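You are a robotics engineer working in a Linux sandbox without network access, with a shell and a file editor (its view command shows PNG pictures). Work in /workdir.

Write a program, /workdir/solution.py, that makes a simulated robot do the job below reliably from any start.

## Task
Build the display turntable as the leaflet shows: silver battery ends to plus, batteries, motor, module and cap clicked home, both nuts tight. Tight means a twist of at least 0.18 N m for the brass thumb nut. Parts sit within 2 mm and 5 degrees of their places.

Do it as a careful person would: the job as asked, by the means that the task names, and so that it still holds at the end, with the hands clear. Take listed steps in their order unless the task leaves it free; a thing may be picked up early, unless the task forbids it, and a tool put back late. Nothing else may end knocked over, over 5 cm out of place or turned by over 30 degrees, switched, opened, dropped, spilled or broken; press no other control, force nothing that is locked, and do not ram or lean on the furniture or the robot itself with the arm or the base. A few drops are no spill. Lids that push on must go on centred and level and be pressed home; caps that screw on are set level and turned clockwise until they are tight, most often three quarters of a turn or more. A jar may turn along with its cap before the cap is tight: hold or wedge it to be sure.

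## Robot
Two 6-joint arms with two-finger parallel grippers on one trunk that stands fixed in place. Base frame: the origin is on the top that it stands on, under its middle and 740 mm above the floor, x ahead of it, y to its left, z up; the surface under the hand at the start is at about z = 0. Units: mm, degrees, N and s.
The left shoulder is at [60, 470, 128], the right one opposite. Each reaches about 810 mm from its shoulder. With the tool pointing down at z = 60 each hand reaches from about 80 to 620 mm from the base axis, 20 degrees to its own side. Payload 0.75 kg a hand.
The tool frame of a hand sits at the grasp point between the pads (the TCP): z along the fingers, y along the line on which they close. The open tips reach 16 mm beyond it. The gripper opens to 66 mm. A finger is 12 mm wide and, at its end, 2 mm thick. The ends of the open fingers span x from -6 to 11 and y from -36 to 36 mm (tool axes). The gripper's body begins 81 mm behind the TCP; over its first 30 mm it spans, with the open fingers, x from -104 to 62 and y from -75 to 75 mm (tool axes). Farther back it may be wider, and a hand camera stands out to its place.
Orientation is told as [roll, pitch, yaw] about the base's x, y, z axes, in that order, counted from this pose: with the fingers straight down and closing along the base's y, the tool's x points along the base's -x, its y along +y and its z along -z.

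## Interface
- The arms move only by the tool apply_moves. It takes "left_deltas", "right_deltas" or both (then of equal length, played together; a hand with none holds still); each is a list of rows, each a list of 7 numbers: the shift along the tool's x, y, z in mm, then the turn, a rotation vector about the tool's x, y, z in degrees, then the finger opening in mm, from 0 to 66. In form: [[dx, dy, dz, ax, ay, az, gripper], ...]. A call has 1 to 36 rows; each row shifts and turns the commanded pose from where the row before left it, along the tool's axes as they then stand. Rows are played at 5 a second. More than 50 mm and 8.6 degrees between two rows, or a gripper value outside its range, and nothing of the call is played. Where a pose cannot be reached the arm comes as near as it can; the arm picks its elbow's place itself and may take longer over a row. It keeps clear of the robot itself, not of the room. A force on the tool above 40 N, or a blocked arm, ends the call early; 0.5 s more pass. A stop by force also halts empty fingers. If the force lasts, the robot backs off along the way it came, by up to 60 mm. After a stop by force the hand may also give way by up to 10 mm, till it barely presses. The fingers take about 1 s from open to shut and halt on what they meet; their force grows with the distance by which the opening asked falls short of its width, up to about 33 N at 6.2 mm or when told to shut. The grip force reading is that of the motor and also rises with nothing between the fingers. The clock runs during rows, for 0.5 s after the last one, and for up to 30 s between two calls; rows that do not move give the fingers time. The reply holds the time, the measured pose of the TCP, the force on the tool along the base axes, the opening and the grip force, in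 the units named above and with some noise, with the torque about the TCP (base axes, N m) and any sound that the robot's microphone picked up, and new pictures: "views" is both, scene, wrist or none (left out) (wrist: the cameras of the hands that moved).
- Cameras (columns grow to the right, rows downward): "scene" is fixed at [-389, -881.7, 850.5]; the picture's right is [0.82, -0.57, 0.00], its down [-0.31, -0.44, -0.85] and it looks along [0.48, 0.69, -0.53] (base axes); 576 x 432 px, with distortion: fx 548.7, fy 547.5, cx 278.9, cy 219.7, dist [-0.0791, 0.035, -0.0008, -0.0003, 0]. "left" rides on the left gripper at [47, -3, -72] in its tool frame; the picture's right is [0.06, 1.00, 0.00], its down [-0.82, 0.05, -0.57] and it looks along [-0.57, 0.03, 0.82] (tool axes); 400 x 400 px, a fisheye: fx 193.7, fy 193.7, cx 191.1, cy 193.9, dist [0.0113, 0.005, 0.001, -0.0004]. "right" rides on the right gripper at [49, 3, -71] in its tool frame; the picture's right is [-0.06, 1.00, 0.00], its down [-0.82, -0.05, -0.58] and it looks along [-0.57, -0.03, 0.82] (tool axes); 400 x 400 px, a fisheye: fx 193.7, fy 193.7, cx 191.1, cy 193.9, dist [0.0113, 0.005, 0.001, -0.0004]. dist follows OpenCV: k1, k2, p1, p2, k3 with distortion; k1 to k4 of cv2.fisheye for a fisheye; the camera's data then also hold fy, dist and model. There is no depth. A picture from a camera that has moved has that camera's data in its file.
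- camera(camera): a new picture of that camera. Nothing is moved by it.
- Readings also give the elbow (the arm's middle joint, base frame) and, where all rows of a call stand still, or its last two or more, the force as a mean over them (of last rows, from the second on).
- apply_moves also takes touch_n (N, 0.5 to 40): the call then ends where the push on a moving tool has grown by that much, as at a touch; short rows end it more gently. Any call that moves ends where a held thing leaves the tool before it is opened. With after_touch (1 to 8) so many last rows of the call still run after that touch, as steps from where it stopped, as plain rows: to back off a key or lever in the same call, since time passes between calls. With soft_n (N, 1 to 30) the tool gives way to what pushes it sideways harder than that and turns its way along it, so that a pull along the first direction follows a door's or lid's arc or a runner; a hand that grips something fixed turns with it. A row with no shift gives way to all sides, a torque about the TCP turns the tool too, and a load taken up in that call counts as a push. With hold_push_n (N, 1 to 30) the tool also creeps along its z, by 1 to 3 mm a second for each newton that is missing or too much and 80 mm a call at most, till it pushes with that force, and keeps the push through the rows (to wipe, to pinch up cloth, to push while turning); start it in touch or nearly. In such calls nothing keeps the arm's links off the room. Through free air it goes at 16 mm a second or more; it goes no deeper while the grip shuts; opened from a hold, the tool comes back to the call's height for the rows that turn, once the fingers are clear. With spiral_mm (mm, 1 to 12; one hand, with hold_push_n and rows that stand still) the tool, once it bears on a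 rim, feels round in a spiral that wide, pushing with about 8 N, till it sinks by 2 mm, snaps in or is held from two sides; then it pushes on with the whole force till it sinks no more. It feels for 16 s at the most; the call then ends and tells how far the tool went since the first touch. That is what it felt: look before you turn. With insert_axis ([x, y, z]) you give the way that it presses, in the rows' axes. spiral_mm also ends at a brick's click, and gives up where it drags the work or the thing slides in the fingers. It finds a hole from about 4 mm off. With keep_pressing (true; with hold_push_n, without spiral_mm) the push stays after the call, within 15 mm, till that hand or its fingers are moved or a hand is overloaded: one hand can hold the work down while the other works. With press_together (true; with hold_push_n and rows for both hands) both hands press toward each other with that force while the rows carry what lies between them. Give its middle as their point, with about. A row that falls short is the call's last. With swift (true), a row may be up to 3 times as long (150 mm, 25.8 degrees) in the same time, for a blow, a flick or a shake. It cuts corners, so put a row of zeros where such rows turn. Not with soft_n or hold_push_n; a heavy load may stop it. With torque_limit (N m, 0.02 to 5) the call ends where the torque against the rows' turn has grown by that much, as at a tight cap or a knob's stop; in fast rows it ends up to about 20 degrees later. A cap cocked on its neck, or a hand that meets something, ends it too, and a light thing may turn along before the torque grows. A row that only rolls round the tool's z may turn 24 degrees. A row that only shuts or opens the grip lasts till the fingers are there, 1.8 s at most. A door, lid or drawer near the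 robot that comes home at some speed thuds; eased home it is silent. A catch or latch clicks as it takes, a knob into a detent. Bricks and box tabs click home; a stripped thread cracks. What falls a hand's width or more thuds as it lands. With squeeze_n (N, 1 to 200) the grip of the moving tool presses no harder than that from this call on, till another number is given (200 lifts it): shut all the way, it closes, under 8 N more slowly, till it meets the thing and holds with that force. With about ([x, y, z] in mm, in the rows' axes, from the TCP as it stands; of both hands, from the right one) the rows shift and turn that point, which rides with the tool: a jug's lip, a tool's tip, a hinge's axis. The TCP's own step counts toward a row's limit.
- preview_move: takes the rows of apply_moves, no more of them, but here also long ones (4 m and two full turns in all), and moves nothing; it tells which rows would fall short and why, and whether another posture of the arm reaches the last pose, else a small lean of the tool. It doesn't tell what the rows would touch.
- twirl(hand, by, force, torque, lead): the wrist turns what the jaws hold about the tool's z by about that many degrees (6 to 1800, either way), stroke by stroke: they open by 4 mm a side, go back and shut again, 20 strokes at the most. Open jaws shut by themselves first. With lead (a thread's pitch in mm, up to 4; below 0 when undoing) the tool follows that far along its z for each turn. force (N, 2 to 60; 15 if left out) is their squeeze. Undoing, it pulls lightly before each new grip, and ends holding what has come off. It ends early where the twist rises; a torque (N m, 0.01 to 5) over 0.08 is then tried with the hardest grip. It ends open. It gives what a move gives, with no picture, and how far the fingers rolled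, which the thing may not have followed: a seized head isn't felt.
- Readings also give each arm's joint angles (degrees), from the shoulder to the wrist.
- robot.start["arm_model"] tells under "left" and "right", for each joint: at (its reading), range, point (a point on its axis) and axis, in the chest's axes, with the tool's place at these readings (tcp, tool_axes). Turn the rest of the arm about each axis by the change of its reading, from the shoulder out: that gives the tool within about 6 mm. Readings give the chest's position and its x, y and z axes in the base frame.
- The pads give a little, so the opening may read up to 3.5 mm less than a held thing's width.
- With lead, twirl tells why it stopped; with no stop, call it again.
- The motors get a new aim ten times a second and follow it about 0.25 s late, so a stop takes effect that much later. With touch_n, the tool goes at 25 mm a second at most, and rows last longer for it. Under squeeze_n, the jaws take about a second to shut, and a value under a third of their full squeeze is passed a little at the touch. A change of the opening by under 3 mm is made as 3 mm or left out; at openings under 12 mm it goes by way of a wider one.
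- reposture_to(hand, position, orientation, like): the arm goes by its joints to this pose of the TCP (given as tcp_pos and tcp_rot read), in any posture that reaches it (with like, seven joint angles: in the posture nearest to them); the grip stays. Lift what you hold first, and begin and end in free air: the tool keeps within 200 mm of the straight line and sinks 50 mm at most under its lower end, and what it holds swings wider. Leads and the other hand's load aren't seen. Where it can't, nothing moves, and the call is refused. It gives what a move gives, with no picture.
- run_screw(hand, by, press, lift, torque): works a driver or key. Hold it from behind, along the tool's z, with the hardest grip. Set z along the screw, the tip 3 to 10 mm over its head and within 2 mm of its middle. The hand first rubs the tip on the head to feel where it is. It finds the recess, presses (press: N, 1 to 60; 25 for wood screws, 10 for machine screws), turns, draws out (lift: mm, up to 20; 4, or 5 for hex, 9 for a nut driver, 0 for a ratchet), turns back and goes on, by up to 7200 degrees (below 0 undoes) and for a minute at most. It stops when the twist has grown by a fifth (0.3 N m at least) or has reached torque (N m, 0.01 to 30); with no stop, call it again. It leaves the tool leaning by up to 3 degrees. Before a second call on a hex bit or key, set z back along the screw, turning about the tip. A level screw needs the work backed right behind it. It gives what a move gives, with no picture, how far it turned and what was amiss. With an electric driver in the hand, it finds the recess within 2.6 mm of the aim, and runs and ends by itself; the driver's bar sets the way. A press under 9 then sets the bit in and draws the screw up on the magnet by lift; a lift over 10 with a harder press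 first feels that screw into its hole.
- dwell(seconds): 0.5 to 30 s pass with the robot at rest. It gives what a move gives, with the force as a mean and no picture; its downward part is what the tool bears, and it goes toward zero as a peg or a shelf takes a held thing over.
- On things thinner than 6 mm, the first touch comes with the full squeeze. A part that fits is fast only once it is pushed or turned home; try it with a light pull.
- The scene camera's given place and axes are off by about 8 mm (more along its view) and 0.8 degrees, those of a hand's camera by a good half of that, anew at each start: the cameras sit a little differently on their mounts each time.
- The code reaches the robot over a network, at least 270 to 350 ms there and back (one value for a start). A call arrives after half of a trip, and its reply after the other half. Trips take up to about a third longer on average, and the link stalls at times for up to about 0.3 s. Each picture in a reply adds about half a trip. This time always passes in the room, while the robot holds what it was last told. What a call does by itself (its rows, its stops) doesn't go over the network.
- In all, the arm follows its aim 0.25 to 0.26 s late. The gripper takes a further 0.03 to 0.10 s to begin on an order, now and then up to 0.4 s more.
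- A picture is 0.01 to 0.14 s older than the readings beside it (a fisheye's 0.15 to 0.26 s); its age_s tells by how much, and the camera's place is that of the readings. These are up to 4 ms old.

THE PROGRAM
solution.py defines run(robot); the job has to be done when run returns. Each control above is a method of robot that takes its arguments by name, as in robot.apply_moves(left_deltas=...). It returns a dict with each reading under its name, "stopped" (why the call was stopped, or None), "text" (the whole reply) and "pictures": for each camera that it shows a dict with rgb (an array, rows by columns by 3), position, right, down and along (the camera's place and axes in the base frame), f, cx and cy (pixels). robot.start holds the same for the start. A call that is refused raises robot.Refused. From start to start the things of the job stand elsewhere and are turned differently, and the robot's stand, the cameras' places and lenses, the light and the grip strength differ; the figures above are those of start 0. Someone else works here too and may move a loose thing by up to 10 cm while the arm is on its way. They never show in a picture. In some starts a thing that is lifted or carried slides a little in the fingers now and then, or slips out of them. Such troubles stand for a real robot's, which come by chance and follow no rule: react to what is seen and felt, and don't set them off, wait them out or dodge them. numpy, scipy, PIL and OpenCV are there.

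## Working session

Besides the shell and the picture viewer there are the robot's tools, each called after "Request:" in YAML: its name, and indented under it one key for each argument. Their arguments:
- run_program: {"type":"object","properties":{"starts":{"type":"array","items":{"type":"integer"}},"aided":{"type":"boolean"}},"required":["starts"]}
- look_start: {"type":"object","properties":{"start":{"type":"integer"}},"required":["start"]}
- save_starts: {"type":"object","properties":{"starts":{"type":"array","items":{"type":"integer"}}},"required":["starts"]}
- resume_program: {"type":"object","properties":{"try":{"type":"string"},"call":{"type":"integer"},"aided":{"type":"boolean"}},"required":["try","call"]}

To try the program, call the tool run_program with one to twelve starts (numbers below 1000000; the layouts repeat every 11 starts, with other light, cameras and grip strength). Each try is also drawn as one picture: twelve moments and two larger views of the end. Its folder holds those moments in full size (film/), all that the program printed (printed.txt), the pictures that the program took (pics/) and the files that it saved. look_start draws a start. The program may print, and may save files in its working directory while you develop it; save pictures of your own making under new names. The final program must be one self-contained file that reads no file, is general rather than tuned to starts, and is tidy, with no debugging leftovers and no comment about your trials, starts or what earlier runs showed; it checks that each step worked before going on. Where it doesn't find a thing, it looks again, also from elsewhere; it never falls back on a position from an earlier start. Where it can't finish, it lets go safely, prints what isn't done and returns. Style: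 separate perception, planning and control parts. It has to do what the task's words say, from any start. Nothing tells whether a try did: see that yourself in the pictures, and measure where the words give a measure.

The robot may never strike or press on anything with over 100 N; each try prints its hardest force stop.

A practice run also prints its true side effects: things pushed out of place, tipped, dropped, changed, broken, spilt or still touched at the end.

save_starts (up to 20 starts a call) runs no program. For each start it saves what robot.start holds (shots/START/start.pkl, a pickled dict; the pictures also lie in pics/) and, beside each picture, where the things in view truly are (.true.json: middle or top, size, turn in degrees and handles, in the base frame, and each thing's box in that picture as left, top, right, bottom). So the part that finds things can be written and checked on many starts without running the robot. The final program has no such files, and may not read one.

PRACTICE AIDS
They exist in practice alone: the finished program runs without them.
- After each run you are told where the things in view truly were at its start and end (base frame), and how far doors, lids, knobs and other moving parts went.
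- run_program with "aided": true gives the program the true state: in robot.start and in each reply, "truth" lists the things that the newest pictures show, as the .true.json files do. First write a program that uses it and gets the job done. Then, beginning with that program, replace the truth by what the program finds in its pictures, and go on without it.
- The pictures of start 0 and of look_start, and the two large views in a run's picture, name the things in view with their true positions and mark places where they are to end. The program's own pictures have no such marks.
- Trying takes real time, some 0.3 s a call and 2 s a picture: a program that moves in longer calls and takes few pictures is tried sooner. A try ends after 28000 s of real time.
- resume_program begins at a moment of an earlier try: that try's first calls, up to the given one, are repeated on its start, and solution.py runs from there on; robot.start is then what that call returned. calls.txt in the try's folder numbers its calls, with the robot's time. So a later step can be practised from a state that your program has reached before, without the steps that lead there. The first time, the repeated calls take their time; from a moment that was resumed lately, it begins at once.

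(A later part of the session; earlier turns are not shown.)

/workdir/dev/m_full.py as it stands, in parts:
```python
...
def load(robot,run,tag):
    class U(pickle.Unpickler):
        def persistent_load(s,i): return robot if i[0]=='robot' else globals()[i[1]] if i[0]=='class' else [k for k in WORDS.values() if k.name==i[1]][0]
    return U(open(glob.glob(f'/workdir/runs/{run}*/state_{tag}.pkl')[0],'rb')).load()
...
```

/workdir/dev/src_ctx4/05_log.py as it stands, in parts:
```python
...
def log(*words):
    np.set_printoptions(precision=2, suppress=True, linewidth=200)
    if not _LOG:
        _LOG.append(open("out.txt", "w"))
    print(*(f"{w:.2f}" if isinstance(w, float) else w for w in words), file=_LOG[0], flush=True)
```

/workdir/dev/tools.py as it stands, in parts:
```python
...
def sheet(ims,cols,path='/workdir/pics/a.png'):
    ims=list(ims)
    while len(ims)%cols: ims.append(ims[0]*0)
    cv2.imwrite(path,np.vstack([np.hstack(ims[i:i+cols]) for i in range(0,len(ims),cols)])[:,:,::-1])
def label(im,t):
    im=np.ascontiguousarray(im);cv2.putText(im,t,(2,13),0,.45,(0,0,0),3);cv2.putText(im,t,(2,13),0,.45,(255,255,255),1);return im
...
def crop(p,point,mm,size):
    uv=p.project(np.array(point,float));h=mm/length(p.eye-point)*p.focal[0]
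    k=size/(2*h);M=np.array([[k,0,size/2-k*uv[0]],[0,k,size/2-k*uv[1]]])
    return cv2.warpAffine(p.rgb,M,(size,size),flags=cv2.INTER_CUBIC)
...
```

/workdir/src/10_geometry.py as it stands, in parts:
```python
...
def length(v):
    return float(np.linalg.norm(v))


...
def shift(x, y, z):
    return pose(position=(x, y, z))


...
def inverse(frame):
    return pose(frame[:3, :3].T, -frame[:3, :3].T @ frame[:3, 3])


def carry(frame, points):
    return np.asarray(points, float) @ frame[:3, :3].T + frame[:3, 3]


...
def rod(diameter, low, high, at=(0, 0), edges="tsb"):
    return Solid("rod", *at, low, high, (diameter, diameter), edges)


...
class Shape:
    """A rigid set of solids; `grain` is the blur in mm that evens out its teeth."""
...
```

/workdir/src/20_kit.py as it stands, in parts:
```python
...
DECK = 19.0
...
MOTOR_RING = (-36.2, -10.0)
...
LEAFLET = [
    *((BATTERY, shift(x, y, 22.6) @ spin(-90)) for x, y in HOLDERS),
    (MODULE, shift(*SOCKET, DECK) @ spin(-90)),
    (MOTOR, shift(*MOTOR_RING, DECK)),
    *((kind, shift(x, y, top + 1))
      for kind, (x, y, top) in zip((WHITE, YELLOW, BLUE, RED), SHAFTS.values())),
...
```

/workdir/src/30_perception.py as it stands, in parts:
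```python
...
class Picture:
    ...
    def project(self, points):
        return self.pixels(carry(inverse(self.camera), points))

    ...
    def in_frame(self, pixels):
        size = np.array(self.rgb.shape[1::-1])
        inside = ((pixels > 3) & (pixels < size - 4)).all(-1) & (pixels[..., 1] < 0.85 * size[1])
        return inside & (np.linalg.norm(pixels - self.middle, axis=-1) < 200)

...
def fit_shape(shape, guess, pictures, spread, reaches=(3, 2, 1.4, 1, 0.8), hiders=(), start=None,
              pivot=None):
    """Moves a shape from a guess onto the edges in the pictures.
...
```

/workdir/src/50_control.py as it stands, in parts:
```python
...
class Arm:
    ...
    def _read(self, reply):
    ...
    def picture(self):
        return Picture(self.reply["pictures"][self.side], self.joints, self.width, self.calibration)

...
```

```bash
cd /workdir; cut -c1-260 runs/029_start14/out.txt | awk '/STEP 3/{f=1} f||/STEP|PLAN|SURVEY|calib|TROUBLE|seated|down|!!/' | head -120
```

```text
calibrated right [  0.     0.11   0.28  -2.44   2.04   2.08   2.08  -3.42   5.5   -0.38   0.44   0.03 310.3  -45.55  -0.51] 10 2
calibrated left [  0.     0.16  -0.44   0.56  -0.39  -2.88  -2.99  -5.31   3.3   -0.1    0.17   0.17 314.47 -41.7   -0.08] 10 2
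SURVEY 16 [('platter', [368.0, -267.0, 10.0], np.float64(0.81)), ('red gear', [469.0, -436.0, 3.0], np.float64(0.56)), ('blue gear', [235.0, -312.0, 10.0], np.float64(0.73)), ('top plate', [437.0, 305.0, 12.0], np.float64(0.65)), ('white gear', [213.0, -396.0,
STEP 0 battery call 42 sim 167.20 wall 91.03 cpu 19.88
PLAN battery left 1.01 7.00 False
  down 0.57 [-1.33 -0.15  1.08 -0.39  1.38 -0.08] snap
  seated [-0.67 -0.16  0.6  -0.    1.16 -0.16] 0.66 1.00 195
STEP 1 battery call 83 sim 262.80 wall 142.70 cpu 22.98
PLAN battery left 7.81 0.00 [391. 120.  10.]
PLAN battery left 4.76 14.00 False
  down -0.26 [-0.82  0.13 -0.29 -0.23 -0.22  0.27] snap
  seated [-0.61  0.19 -0.35  0.    0.03  0.87] 0.61 1.00 200
STEP 2 module call 144 sim 393.50 wall 228.31 cpu 28.90
PLAN module right 0.16 0.00 False
  down -0.65 [ 0.12 -0.46 -0.85  0.41  0.97  0.18] snap
  seated [ 0.11 -0.29 -0.68 -1.33  1.3  -0.12] 0.72 1.00 266
STEP 3 motor call 184 sim 478.40 wall 284.83 cpu 31.99
  inspect left [('nut', [275.3, 102.2, 8.6], 0, np.float64(0.73)), ('motor', [223.7, 170.8, 9.1], 0, np.float64(0.61)), ('ball', [204.0, 108.7, 9.1], 0, np.float64(0.53))]
PLAN motor left 1.19 7.00 False
  track [ 0.37  0.31 -0.13  0.39  0.47  0.  ] 0.56 0.52452666 126
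  track [ 0.37  0.15  0.31  0.17  0.24 -0.  ] 0.48 0.41248417 114
  miss [-0.27 -0.49 -0.3 ] [ 0.24 -1.58  2.35]
  closed 24.60 29.40 [-0.48 -0.66  4.66]
  inhand [-0.36  0.19 -0.06 -0.19  0.41  0.08] 0.47 [-0.4   0.22  0.01 -0.52  0.64  0.54] 0.48 91
  inhand [ 0.1  -0.01 -0.16 -0.17  0.23  0.09] 0.56 [ 0.11 -0.05 -0.18 -0.33  0.39  0.44] 0.57 89
    pic 197 held [ 2.66  0.26 24.19] tilt 1.39 w 24.60 [([223.0, 173.0, 53.0], 0)]
  inhand [-0.1   0.15  0.27 -0.12  0.06  0.05] 0.45 [-0.33  0.2   0.72 -0.45  0.1   0.46] 0.45 91
    pic 198 held [ 2.57  0.43 24.47] tilt 0.31 w 24.60 [([277.0, -51.0, 67.0], 2)]
  chassis [ 0.31  0.46  0.01 -0.02 -0.11 -0.17] 0.60 386
  inhand [-0.03 -0.05 -0.01  0.14 -0.03 -0.07] 0.47 [-0.06 -0.07  0.08  0.37 -0.03 -0.4 ] 0.47 91
    pic 202 held [ 2.54  0.35 24.46] tilt 0.18 w 24.60 [([277.0, -49.0, 50.0], 1)]
  at [0.14 0.22 7.78]
     lower 0.00 [ 0.91 -1.21  7.19] [-0.18 -0.05  0.1 ] [ 1.4 -3.1  1.8] 
     lower 2.50 [ 0.06 -0.15  6.18] [0.   0.08 0.01] [ 0.3 -0.2  3.6] 
     lower 2.50 [0.26 0.05 5.28] [0.   0.08 0.02] [ 0.7 -0.3  5. ] 
     lower 2.50 [0.27 0.05 4.88] [0.   0.08 0.02] [-1.8  3.6  6.1] 
     lower 3 [ 0.26 -0.05  4.78] [0.   0.08 0.02] [-1.9  2.2  6.8] 
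     lower 3 [ 0.26 -0.25  4.78] [0.   0.08 0.02] [-1.7  2.   7.4] 
     lower 0.00 [ 0.   -0.17  4.08] [-0.04 -0.01  0.02] [ 0.6 -1.8  9.6] 
     lower 5.60 [ 0.39 -0.02  1.97] [0.09 0.04 0.03] [ 0.6  0.8 12.1] 
     lower 0 [ 0.23 -0.24  0.78] [0.05 0.17 0.12] [-0.7  1.8 11.3] 
     lower 0 [ 0.22 -0.28  0.78] [-0.04  0.21  0.11] [-1.1  1.2 10.5] 
     lower 5.60 [ 0.22 -0.28  0.78] [-0.04  0.21  0.11] [-2.9  8.3 12.1] 
     lower 11.20 [ 0.27 -0.2   0.68] [-0.08  0.35  0.09] [-3.   7.1 19.4] 
     lower 16.80 [ 0.34 -0.17  0.68] [-0.04  0.66  0.28] [-2.1  7.6 23. ] 
     lower 22.40 [ 0.37 -0.13  0.69] [-0.17  0.84  0.35] [ 4.3 -8.5 32.7] 
     lower 28.00 [ 0.37 -0.08  0.6 ] [-0.26  1.1   0.43] [ 1.   0.7 34.6] 
     lower 28 [ 0.37 -0.07  0.7 ] [-0.26  1.1   0.43] [-0.5  1.3 33.4] 
  inhand [-0.15  0.07  0.07 -0.13 -0.55  0.07] 0.32 [-2.19 -0.1   1.56  0.19 -7.78 -0.09] 0.38 91
    pic 224 held [-1.34  0.2  26.05] tilt 7.01 w 24.60 [([277.0, -50.0, 34.0], 1)]
  down 0.70 [ 2.22 -3.8  -0.42 -6.46 -2.72  0.59] 
  inhand [ 1.03  0.18 -0.03  0.06  4.36 -0.17] 0.38 [ 1.76  0.19 -1.29 -0.3   7.91 -0.49] 0.48 90
    pic 227 held [ 2.38  0.48 25.01] tilt 7.38 w 24.60 [([275.0, -49.0, 53.0], 6)]
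  at [ 1.04 -0.92 10.21]
     lower 0.00 [ 1.15 -1.02  7.81] [-0.68 -0.55 -0.04] [ 0.3 -1.8  2.1] 
     lower 0 [ 0.81 -0.61  6.41] [-0.64 -0.46 -0.03] [ 0.7 -1.4  7.6] 
     lower 0 [ 0.71 -0.61  6.41] [-0.64 -0.46 -0.03] [ 1.2 -3.2  7.3] 
     lower 2.50 [ 0.71 -0.51  6.21] [-0.64 -0.46 -0.03] [-1.1  1.6  7.4] 
     lower 3 [ 0.47 -0.19  4.19] [-0.37 -0.37 -0.01] [-3.9  9.2  4.7] 
     lower 0 [ 0.46 -0.33  4.09] [-0.46 -0.33 -0.02] [-0.2 -0.2  6.7] 
     lower 2.50 [ 0.52 -0.21  3.79] [-0.41 -0.24  0.08] [ 0.3 -2.5  9.1] 
     lower 3 [ 0.55 -0.27  2.3 ] [-0.55 -0.28  0.07] [ 2.3 -6.2  9.6] 
     lower 0 [ 0.55 -0.27  2.4 ] [-0.55 -0.28  0.07] [ 1.5 -3.8  6. ] 
     lower 2.50 [ 0.55 -0.28  2.3 ] [-0.55 -0.28 -0.03] [ 1.8 -5.4  9.3] 
     lower 3 [ 0.59 -0.3   2.2 ] [-0.59 -0.37 -0.03] [ 1.2 -5.   9.6] 
     lower 3 [ 0.59 -0.3   2.2 ] [-0.59 -0.37 -0.03] [ 1.7 -4.4  9.5] 
     lower 0.00 [ 0.67 -0.54  1.5 ] [-0.68 -0.33 -0.04] [ 1.4 -3.8 11. ] 
     lower 5.60 [ 0.47 -0.34  0.4 ] [-0.68 -0.33 -0.04] [ 1.5 -3.5 15.4] 
     lower 5.60 [ 0.5 -0.4  0.4] [-0.59 -0.15  0.06] [-2.5  6.5 12.9] 
     lower 11.20 [ 0.63 -0.35  0.4 ] [-0.72  0.03  0.23] [ 1.9 -2.6 20.1] 
     lower 16.80 [ 0.62 -0.29  0.41] [-0.8  0.3  0.4] [-1.4  5.1 23.7] 
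     lower 22.40 [ 0.72 -0.19  0.41] [-0.8  0.3  0.4] [ 0.8 -1.9 30.6] 
     lower 28.00 [ 0.96 -0.15  0.32] [-0.93  0.7   0.56] [ 1.8 -2.1 35.4] 
     lower 28 [ 0.95 -0.19  0.32] [-1.02  0.74  0.65] [ 0.8 -1.3 34.3] 
  inhand [-0.14 -0.03 -0.07 -0.06 -0.68  0.04] 0.32 [-1.74 -0.04  0.98  0.03 -7.23 -0.02] 0.39 91
    pic 253 held [-1.01  0.44 26.  ] tilt 7.11 w 24.60 [([277.0, -50.0, 34.0], 2)]
  down 0.32 [ 2.42 -3.63 -0.21 -6.69 -2.41  0.8 ] 
  inhand [ 1.08  0.1  -0.08  0.02  4.26 -0.12] 0.43 [ 1.42  0.06 -0.62  0.09  7.18 -0.37] 0.48 90
    pic 256 held [ 1.12  0.54 26.07] tilt 3.51 w 24.60 [([274.0, -48.0, 57.0], 5)]
  at [1.43 0.11 7.46]
     lower 0.00 [1.03 0.7  5.66] [ 0.08 -0.36  0.25] [ 1.9 -6.   1.8] 
     lower 0 [ 0.31 -0.75  5.37] [-0.23 -0.31  0.13] [ 0.4 -4.1  2.2] 
     lower 2.50 [ 0.31 -0.65  5.17] [-0.23 -0.31  0.13] [-0.9 -1.2  3.5] 
     lower 3 [ 0.33 -0.61  4.97] [-0.14 -0.35  0.14] [ 0.  -2.3  2.8] 
     lower 3 [ 0.23 -0.31  4.57] [-0.14 -0.35  0.14] [ 0.5 -1.2  3.9] 
     lower 0.00 [ 0.21 -0.65  4.17] [-0.23 -0.31  0.13] [ 0.  -2.8  5.9] 
     lower 5.60 [ 0.09 -0.29  2.66] [-0.1  -0.27  0.14] [-2.6  5.5  7.6] 
     lower 0 [ 0.07 -0.33  2.66] [ 0.04 -0.23  0.05] [-2.6  5.5  5.4] 
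     lower 5.60 [ 0.2  -0.49  1.36] [-0.09 -0.05  0.13] [-3.2  4.1  7.4] 
     lower 5.60 [ 0.2  -0.39  1.26] [-0.09 -0.05  0.13] [-1.4  2.1  8.7] 
     lower 11.20 [ 0.14 -0.31 -1.15] [0.09 0.09 0.14] [ 1.8 -5.8 14.5] 
     lower 0 [ 0.1  -0.39 -1.05] [ 0.13 -0.05  0.05] [-4.6  7.2  4. ] 
     lower 5.60 [ 0.19 -0.35 -1.03] [-0.18 -0.22 -0.06] [ 0.3 -2.7 10.8] 
     lower 11.20 [ 0.16 -0.29 -1.14] [-0.05 -0.18 -0.05] [ 0.  -1.2 16.7] 
     lower 16.80 [ 0.17 -0.28 -1.14] [-0.04  0.26  0.12] [-0.7  2.5 20.2] 
     lower 22.40 [ 0.27 -0.18 -1.24] [-0.04  0.27  0.22] [  4.3 -10.9  29.4] 
     lower 28.00 [ 0.27 -0.18 -1.24] [-0.04  0.27  0.22] [-2.   5.5 27. ] 
     lower 28 [ 0.27 -0.18 -1.25] [-0.04  0.27  0.22] [-1.87  5.09 27.58] 
  inhand [-0.55  0.03 -0.25 -0.03 -1.22  0.02] 0.31 [-1.5  -0.08  0.68  0.34 -4.95  0.04] 0.37 93
    pic 280 held [ 0.27  0.58 25.82] tilt 1.02 w 24.60 [([277.0, -50.0, 33.0], 2)]
  down -1.25 [ 1.78 -1.54 -0.92 -0.95 -0.39  0.22] 
  inhand [ 0.62 -0.08  0.01  0.01  2.23  0.01] 0.40 [ -2.13  -0.22  -2.17   0.5  -25.96  -0.05] 0.43 91
    pic 283 held [ 1.43  0.49 25.86] tilt 1.33 w 24.60 [([278.0, -50.0, 60.0], 2)]
  at [1.31 0.2  9.19]
     lower 0.00 [ 1.72 -0.81  8.7 ] [-0.3  -0.59  0.02] [ 1.  -2.   1.8] 
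     lower 2.50 [2.15 0.43 5.59] [-0.21 -0.42  0.12] [ 0.9 -2.9  3.3] 
     lower 0 [2.15 0.43 5.29] [-0.21 -0.42  0.12] [ 0.8 -1.   1.8] 
     lower 2.50 [1.94 0.48 4.1 ] [-0.3  -0.37  0.11] [ 1.7 -2.6  4.2] 
     lower 2.50 [2.04 0.38 3.59] [-0.29 -0.37  0.11] [ 1.4 -3.8  6.6] 
     lower 3 [2.04 0.38 3.19] [-0.29 -0.37  0.11] [ 1.  -4.7  8.2] 
     lower 3 [1.97 0.52 2.8 ] [-0.43 -0.42  0.21] [ 0.7 -1.7  7.8] 
     lower 0.00 [1.96 0.42 2.7 ] [-0.43 -0.42  0.21] [ 1.8 -1.8  9.3] 
     lower 5.60 [1.95 0.58 0.89] [-0.29 -0.37  0.22] [-0.2  0.5 11.9] 
     lower 0 [1.85 0.47 0.89] [-0.29 -0.37  0.12] [-2.4  4.   9.3] 
     lower 5.60 [ 2.03  0.53 -0.7 ] [-0.38 -0.33  0.11] [-1.2  3.7 12.7] 
     lower 0 [ 1.95  0.57 -0.71] [-0.29 -0.37  0.12] [ 1.6 -5.6 11.6] 
     lower 5.60 [ 2.03  0.53 -0.7 ] [-0.38 -0.33  0.11] [-0.4  1.6 12.8] 
     lower 11.20 [ 2.04  0.63 -0.81] [-0.38 -0.11  0.2 ] [-1.2  4.8 17.5] 
     lower 16.80 [ 2.08  0.61 -0.8 ] [-0.42  0.03  0.19] [-0.2  2.4 21.8] 
     lower 22.40 [ 2.16  0.63 -0.89] [-0.59  0.34  0.36] [ 4.3 -8.  31.6] 
```

View /workdir/runs/029_start14/film.png

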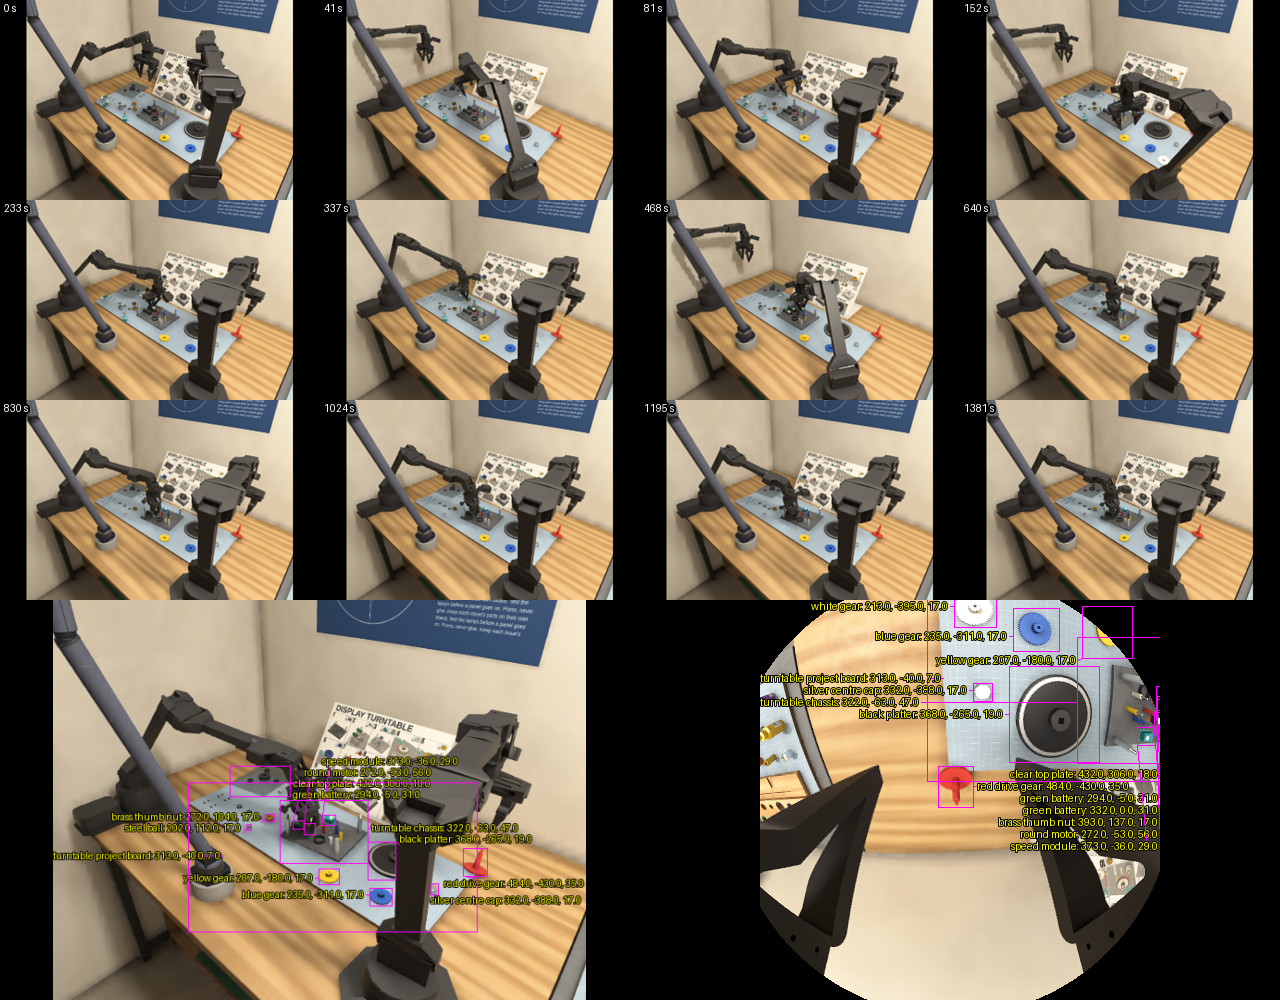

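```bash
cd /workdir/dev; cat > dbg.py <<'E'
"""helpers for full runs: R=Run('029_start14'); R.pic(n) -> Picture of call n; R.w(step)"""
from tools import *
import glob,pickle,lib
KINDS={k.name:k for k,_ in LEAFLET}
class U(pickle.Unpickler):
    def persistent_load(s,i): return None if i[0]=='robot' else getattr(lib,i[1]) if i[0]=='class' else KINDS[i[1]]
class Run:
    def __init__(s,run,lo=0,hi=10**9):
        s.dir=glob.glob(f'/workdir/runs/{run}*')[0]; s.log={}
        with open(s.dir+'/log.pkl','rb') as f:
            while True:
                try: e=pickle.load(f)
                except (EOFError,pickle.UnpicklingError): break
                if lo<=e['n']<=hi and e['reply']: s.log[e['n']]=e
                if e['n']>hi: break
        s.b=s.state(min(int(p.split('_')[-1][:-4]) for p in glob.glob(s.dir+'/state_*.pkl')))
        s.arms={a.side:a for a in s.b.crew.arms}
    def state(s,i): return U(open(f'{s.dir}/state_{i}.pkl','rb')).load()
    def w(s,i): return s.state(i).crew.workplace
    def pic(s,n):
        r=s.log[n]['reply']; side=[k for k in r['pictures'] if k in s.arms][0]; a=s.arms[side]; a._read(r); p=a.picture(); p.side=side; p.n=n; p.truth=r.get('truth'); return p
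    def pics(s,lo=0,hi=10**9): return [s.pic(n) for n,e in s.log.items() if lo<=n<=hi and n and e['reply'].get('pictures')]
    def hand(s,n,side): a=s.arms[side]; a._read(s.log[n]['reply']); return a.hand
E
cat > t41.py <<'E'
from dbg import *
R=Run('029_start14',0,330); w=R.w(3); c=carry(w.chassis,(*MOTOR_RING,DECK+5))
P=[p for p in R.pics(5,300) if p.in_frame(p.project(c)) and length(p.eye-c)<190]
print([(p.n,round(length(p.eye-c))) for p in P])
sel=[p for p in P if p.n<184]; sel=sorted(sel,key=lambda p:length(p.eye-c))[:8]+[R.pic(n) for n in (198,202,224,227)]
sheet([label(crop(p,c,32,320),str(p.n)) for p in sel],4)
E
python3 t41.py
```

```text
[(9, 184), (10, 189), (11, 162), (22, 190), (23, 174), (57, 171), (61, 157), (77, 148), (83, 156), (119, 114), (123, 92), (139, 75), (143, 156), (144, 171), (158, 143), (162, 133), (179, 117), (183, 171), (198, 126), (202, 112), (224, 98), (227, 117), (253, 98), (256, 121), (280, 98), (283, 121)]
```

View /workdir/pics/a.png

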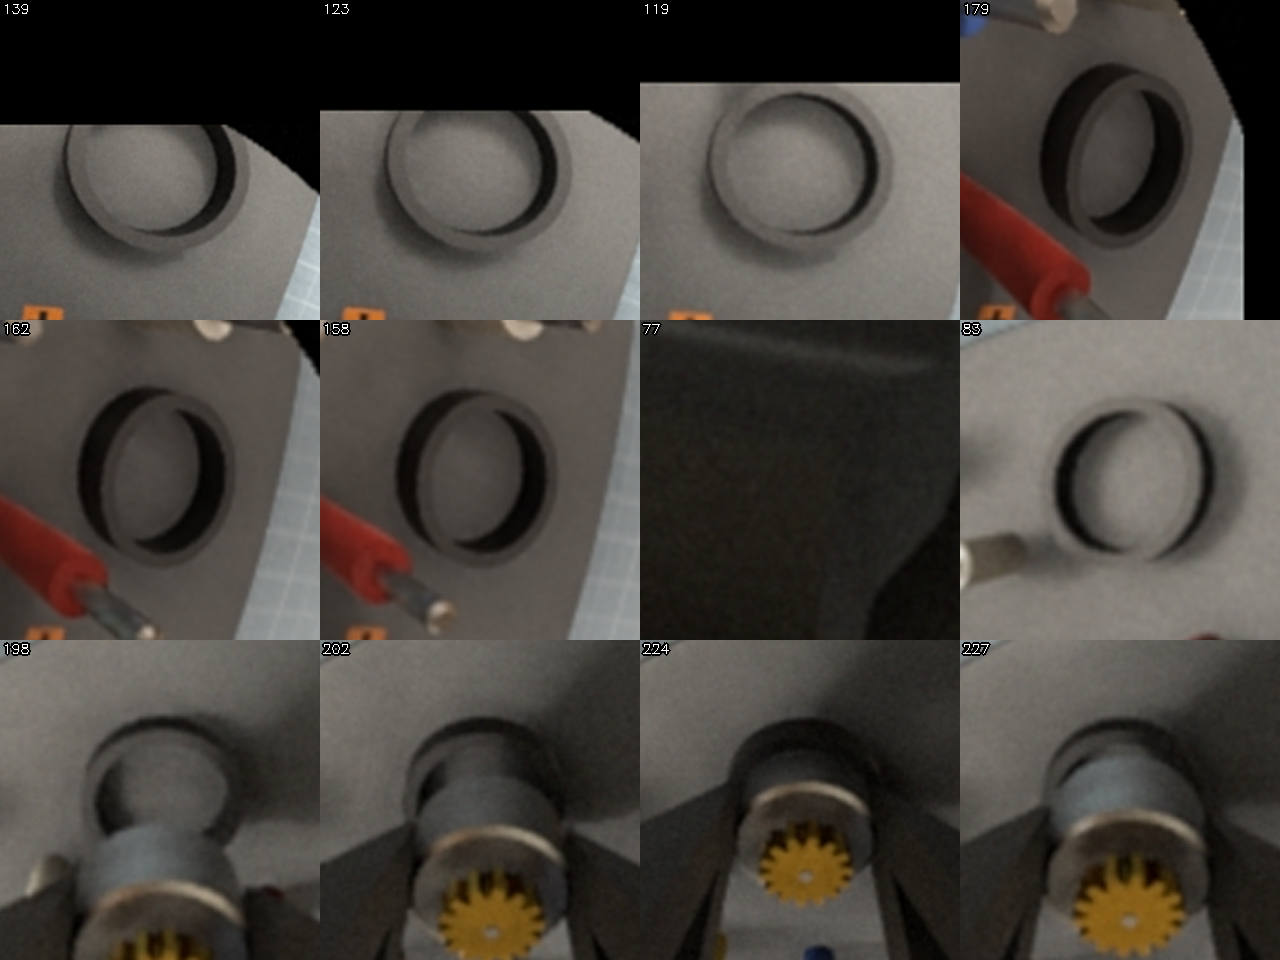

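```bash
cd /workdir/dev; cat > t42.py <<'E'
from dbg import *
R=Run('029_start14',0,330); w=R.w(3); c=carry(w.chassis,(*MOTOR_RING,DECK+5))
P=[R.pic(n) for n in (9,10,11,22,23,57,61,83,119,143,144,158,162,179,183)]
for d in (24,25,26,27,30,31,32,33):
  for z in (25,27,29):
    sh=Shape([rod(d,-0.01,0,edges='t')]); g=w.chassis@shift(*MOTOR_RING,z)
    f=fit_shape(sh,g,P,(.5,.5,2,.01,.01,.01),(2,1.4,1,.8),hiders=[]); print(d,z,(inverse(w.chassis)@f.pose)[:3,3],round(f.score,2))
E
python3 t42.py; cd ..;  cut -c1-220 runs/029_start17/out.txt | grep -E 'STEP|PLAN|TROUBLE|seated|down |!!|square|stroke|twist|SEATED|tight' | head -90
```

```text
24 25 [-36.09  -9.7   21.14] 0.53
24 27 [-35.63  -9.88  29.3 ] 0.42
24 29 [-35.8   -9.99  29.3 ] 0.43
25 25 [-36.11  -9.82  28.05] 0.53
25 27 [-36.13  -9.84  28.08] 0.53
25 29 [-36.12  -9.84  28.09] 0.53
26 25 [-36.26  -9.78  27.5 ] 0.61
26 27 [-36.26  -9.79  27.5 ] 0.61
26 29 [-36.25  -9.78  27.51] 0.61
27 25 [-36.29  -9.72  27.1 ] 0.59
27 27 [-36.32  -9.74  27.13] 0.6
27 29 [-36.32  -9.74  27.14] 0.59
30 25 [-36.67  -9.21  25.02] 0.6
30 27 [-36.67  -9.16  25.11] 0.6
30 29 [-36.68  -9.09  25.22] 0.6
31 25 [-37.24  -9.34  25.14] 0.62
31 27 [-37.2   -9.34  25.29] 0.62
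31 29 [-37.12  -9.35  25.49] 0.62
32 25 [-37.    -9.64  26.25] 0.61
32 27 [-36.5   -9.8   27.07] 0.62
32 29 [-36.37  -9.83  27.25] 0.63
33 25 [-36.84  -9.51  24.2 ] 0.52
33 27 [-36.54  -9.92  26.89] 0.58
33 29 [-36.51  -9.96  26.96] 0.58
STEP 0 battery call 42 sim 167.10 wall 95.70 cpu 21.88
PLAN battery left 1.50 7.00 False
  down 0.77 [-0.47 -0.16  0.14 -0.16 -0.23  0.26] snap
  seated [-0.72 -0.2   0.25 -0.    0.89  0.05] 0.66 1.00 195
STEP 1 battery call 82 sim 266.10 wall 151.25 cpu 26.30
PLAN battery left 3.47 14.00 False
  down 1.47 [-0.61  0.18  1.23 -0.31  0.12  0.4 ] snap
  seated [-0.5  -0.11  1.17  0.   -0.45  0.63] 0.62 1.00 212
STEP 2 module call 118 sim 343.20 wall 197.48 cpu 30.14
PLAN module left 1.89 7.00 False
  down -0.41 [-1.1   0.53 -0.35  1.08  0.5  -0.17] snap
  seated [-0.38 -0.22 -0.95 -1.12 -0.18  0.37] 0.70 1.00 286
STEP 3 motor call 157 sim 423.30 wall 249.01 cpu 32.32
PLAN motor left 1.18 7.00 False
TROUBLE motor the motor cannot be put there as it is held
PLAN motor left 1.17 7.00 False
TROUBLE motor the motor cannot be put there as it is held
PLAN motor left 1.17 7.00 False
  down 0.50 [-0.12  0.02  0.44 -0.29  0.41  0.12] snap
  seated [-0.27  0.36 -0.23  1.99 -0.75 -0.  ] 0.66 0.95099735 195
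STEP 4 white gear call 247 sim 593.90 wall 364.66 cpu 39.03
  !! 250 ["right hand out of reach, approached as far as the arm can: row 15 (row 15: the arm would meet the robot's body; short by 1.0 mm and 5.0 degrees)"] [ 229.17 -421.36   85.9 ] 66.00
  !! 252 ["right hand out of reach, approached as far as the arm can: row 28 (row 28: the arm would meet the robot's body; short by 0.0 mm and 4.0 degrees)"] [ 230.76 -435.81   83.22] 66.00
PLAN white gear right 0.19 0.00 False
  down 0.42 [-0.02 -0.14  0.53  0.23  0.94 -0.27] 
  seated [-0.15 -0.37 -0.21 -0.33  0.06  0.  ] 0.76 1.00 235
STEP 5 yellow gear call 294 sim 687.30 wall 423.79 cpu 40.97
PLAN yellow gear right 0.19 0.00 False
TROUBLE yellow gear the yellow gear has moved
TROUBLE yellow gear the yellow gear is not where it was seen
PLAN yellow gear right 0.19 0.00 False
  down 1.20 [-0.29 -0.68  1.09 -1.02  0.93  0.15] 
  seated [-0.27 -0.14  0.35 -0.58 -0.08 -0.  ] 0.70 1.00 251
STEP 6 blue gear call 342 sim 779.90 wall 495.24 cpu 44.52
PLAN blue gear right 0.19 0.00 False
  down -1.61 [ 0.09 -0.2  -1.83 -0.    0.63 -0.46] 
  seated [ 0.17 -0.18 -2.07 -0.68  1.62 -0.  ] 0.65 1.00 223
STEP 7 red gear call 390 sim 863.50 wall 553.08 cpu 46.27
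PLAN red gear right 0.00 0.00 False
  down 0.54 [ 0.03 -0.28  0.42 -0.11  0.74  0.18] 
  seated [ 0.29 -0.34 -0.68 -1.19  2.58  0.  ] 0.47 1.00 422
STEP 8 top plate call 435 sim 945.40 wall 611.44 cpu 48.11
PLAN top plate left 1.20 7.00 False
  down -0.49 [-0.54 -0.45 -0.36  0.21 -0.01 -0.01] 
  seated [-1.   -0.51 -0.05  0.29 -0.28  0.32] 0.64 1.00 697
STEP 9 nut call 480 sim 1035.00 wall 666.60 cpu 52.55
PLAN nut left 0.06 0.00 False
  down 5.35 [-0.1   0.34  5.33  0.77  0.14  0.32] 
  stroke 6.00 [-0.87  0.73  5.07] -148.42 0.09 24.80 False
  stroke 5.20 [0.07 0.67 4.11] -148.61 0.13 24.80 False
  stroke 4.40 [-0.69  0.83  3.66] -149.28 0.11 24.80 False
  stroke 3.60 [-0.05  0.77  3.2 ] -149.93 0.12 24.80 False
  stroke 2.80 [-0.34  0.88  2.81] -149.85 0.11 24.80 False
  stroke 2.00 [0.19 0.41 1.84] -150.18 0.08 24.80 False
  stroke 1.20 [0.49 0.22 1.34] -150.30 0.02 24.80 False
  !! 573 ['stopped in row 9 (left hand): the torque grew by the amount asked; the commanded pose is now the measured one'] [270.71  43.95  93.35] 24.80
  stroke 0.40 [-1.32  0.89  1.13] 55.93 -0.13 24.80 True
  twist [np.float64(0.37), np.float64(0.3), np.float64(0.19)] 0.56 [-1.12  1.42  0.26] 24.10
  twist [np.float64(0.2), np.float64(0.14), np.float64(0.15)] 0.20 [0.02 0.35 0.27] 24.80
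  twist [np.float64(0.18), np.float64(0.1), np.float64(0.06)] 0.44 [-0.62  0.39  0.24] 24.40
  twist [np.float64(0.27), np.float64(0.21), np.float64(0.18)] 0.50 [-0.84 -0.19 -0.75] 24.80
  twist [np.float64(0.13), np.float64(0.06), np.float64(0.0)] 0.01 [-2.2   1.27  0.28] 24.80
  twist [np.float64(0.37), np.float64(0.24), np.float64(0.18)] 0.81 [-3.28  0.14 -0.37] 24.40
  twist [np.float64(0.28), np.float64(0.17), np.float64(0.15)] 0.35 [-4.95  0.26 -1.02] 24.80
  twist [np.float64(0.11), np.float64(0.1), np.float64(0.05)] 0.18 [-5.84  1.1   0.19] 24.40
TROUBLE nut the nut does not get tight
PLAN nut right 0.64 7.00 False
  down 13.23 [-0.67 -0.38 13.13 -0.35  0.68 -0.11] 
  down 13.24 [-0.96  0.19 13.13 -0.13  0.3   0.32] 
  down 13.20 [ 0.27 -1.96 13.11 -0.51 -0.08 -0.28] 
  down 13.11 [-1.49  1.06 13.15 -0.36  0.29 -0.05] 
  down 13.11 [-0.11  0.1  13.05 -0.32 -0.01 -0.09] 
  down 12.87 [-2.08 -0.11 12.92 -0.31  0.04  0.01] 
  down 12.94 [ 0.38  0.72 12.88 -0.13  0.21  0.31] 
  down 12.97 [-1.44 -2.3  12.96 -0.46 -0.16 -0.13] 
  down 12.76 [ 0.21 -2.59 12.77 -0.45  0.2   0.1 ] 
  down 12.78 [ 2.58 -0.53 12.75 -0.14 -0.14 -0.31] 
  down 13.10 [ 1.43  1.04 13.08 -0.37  0.24 -0.38] 
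  down 13.20 [-0.29  1.96 13.12  0.02  0.26 -0.15] 
  down 13.16 [-2.24  1.46 13.23 -1.03 -0.27 -0.35] 
  down 13.11 [-3.69  0.91 13.12 -0.41  0.12 -0.06] 
  down 13.09 [-3.68 -1.8  13.13 -0.44 -0.27  0.05] 
  down 13.03 [-1.17 -3.83 13.05 -0.63 -0.33 -0.01] 
TROUBLE nut the nut does not go into its place
  tight travel -13.20
PLAN nut right 0.51 7.00 False
  down 12.47 [ 0.19 -0.09 12.48 -0.6  -0.21 -0.24] 
  down 12.30 [ 0.01 -0.55 12.29 -0.25 -0.45  0.02] 
  down 12.59 [ 1.85 -0.23 12.65 -0.4  -0.43  0.04] 
  down 12.80 [-1.31 -0.26 12.83 -0.17 -0.6  -0.25] 
```

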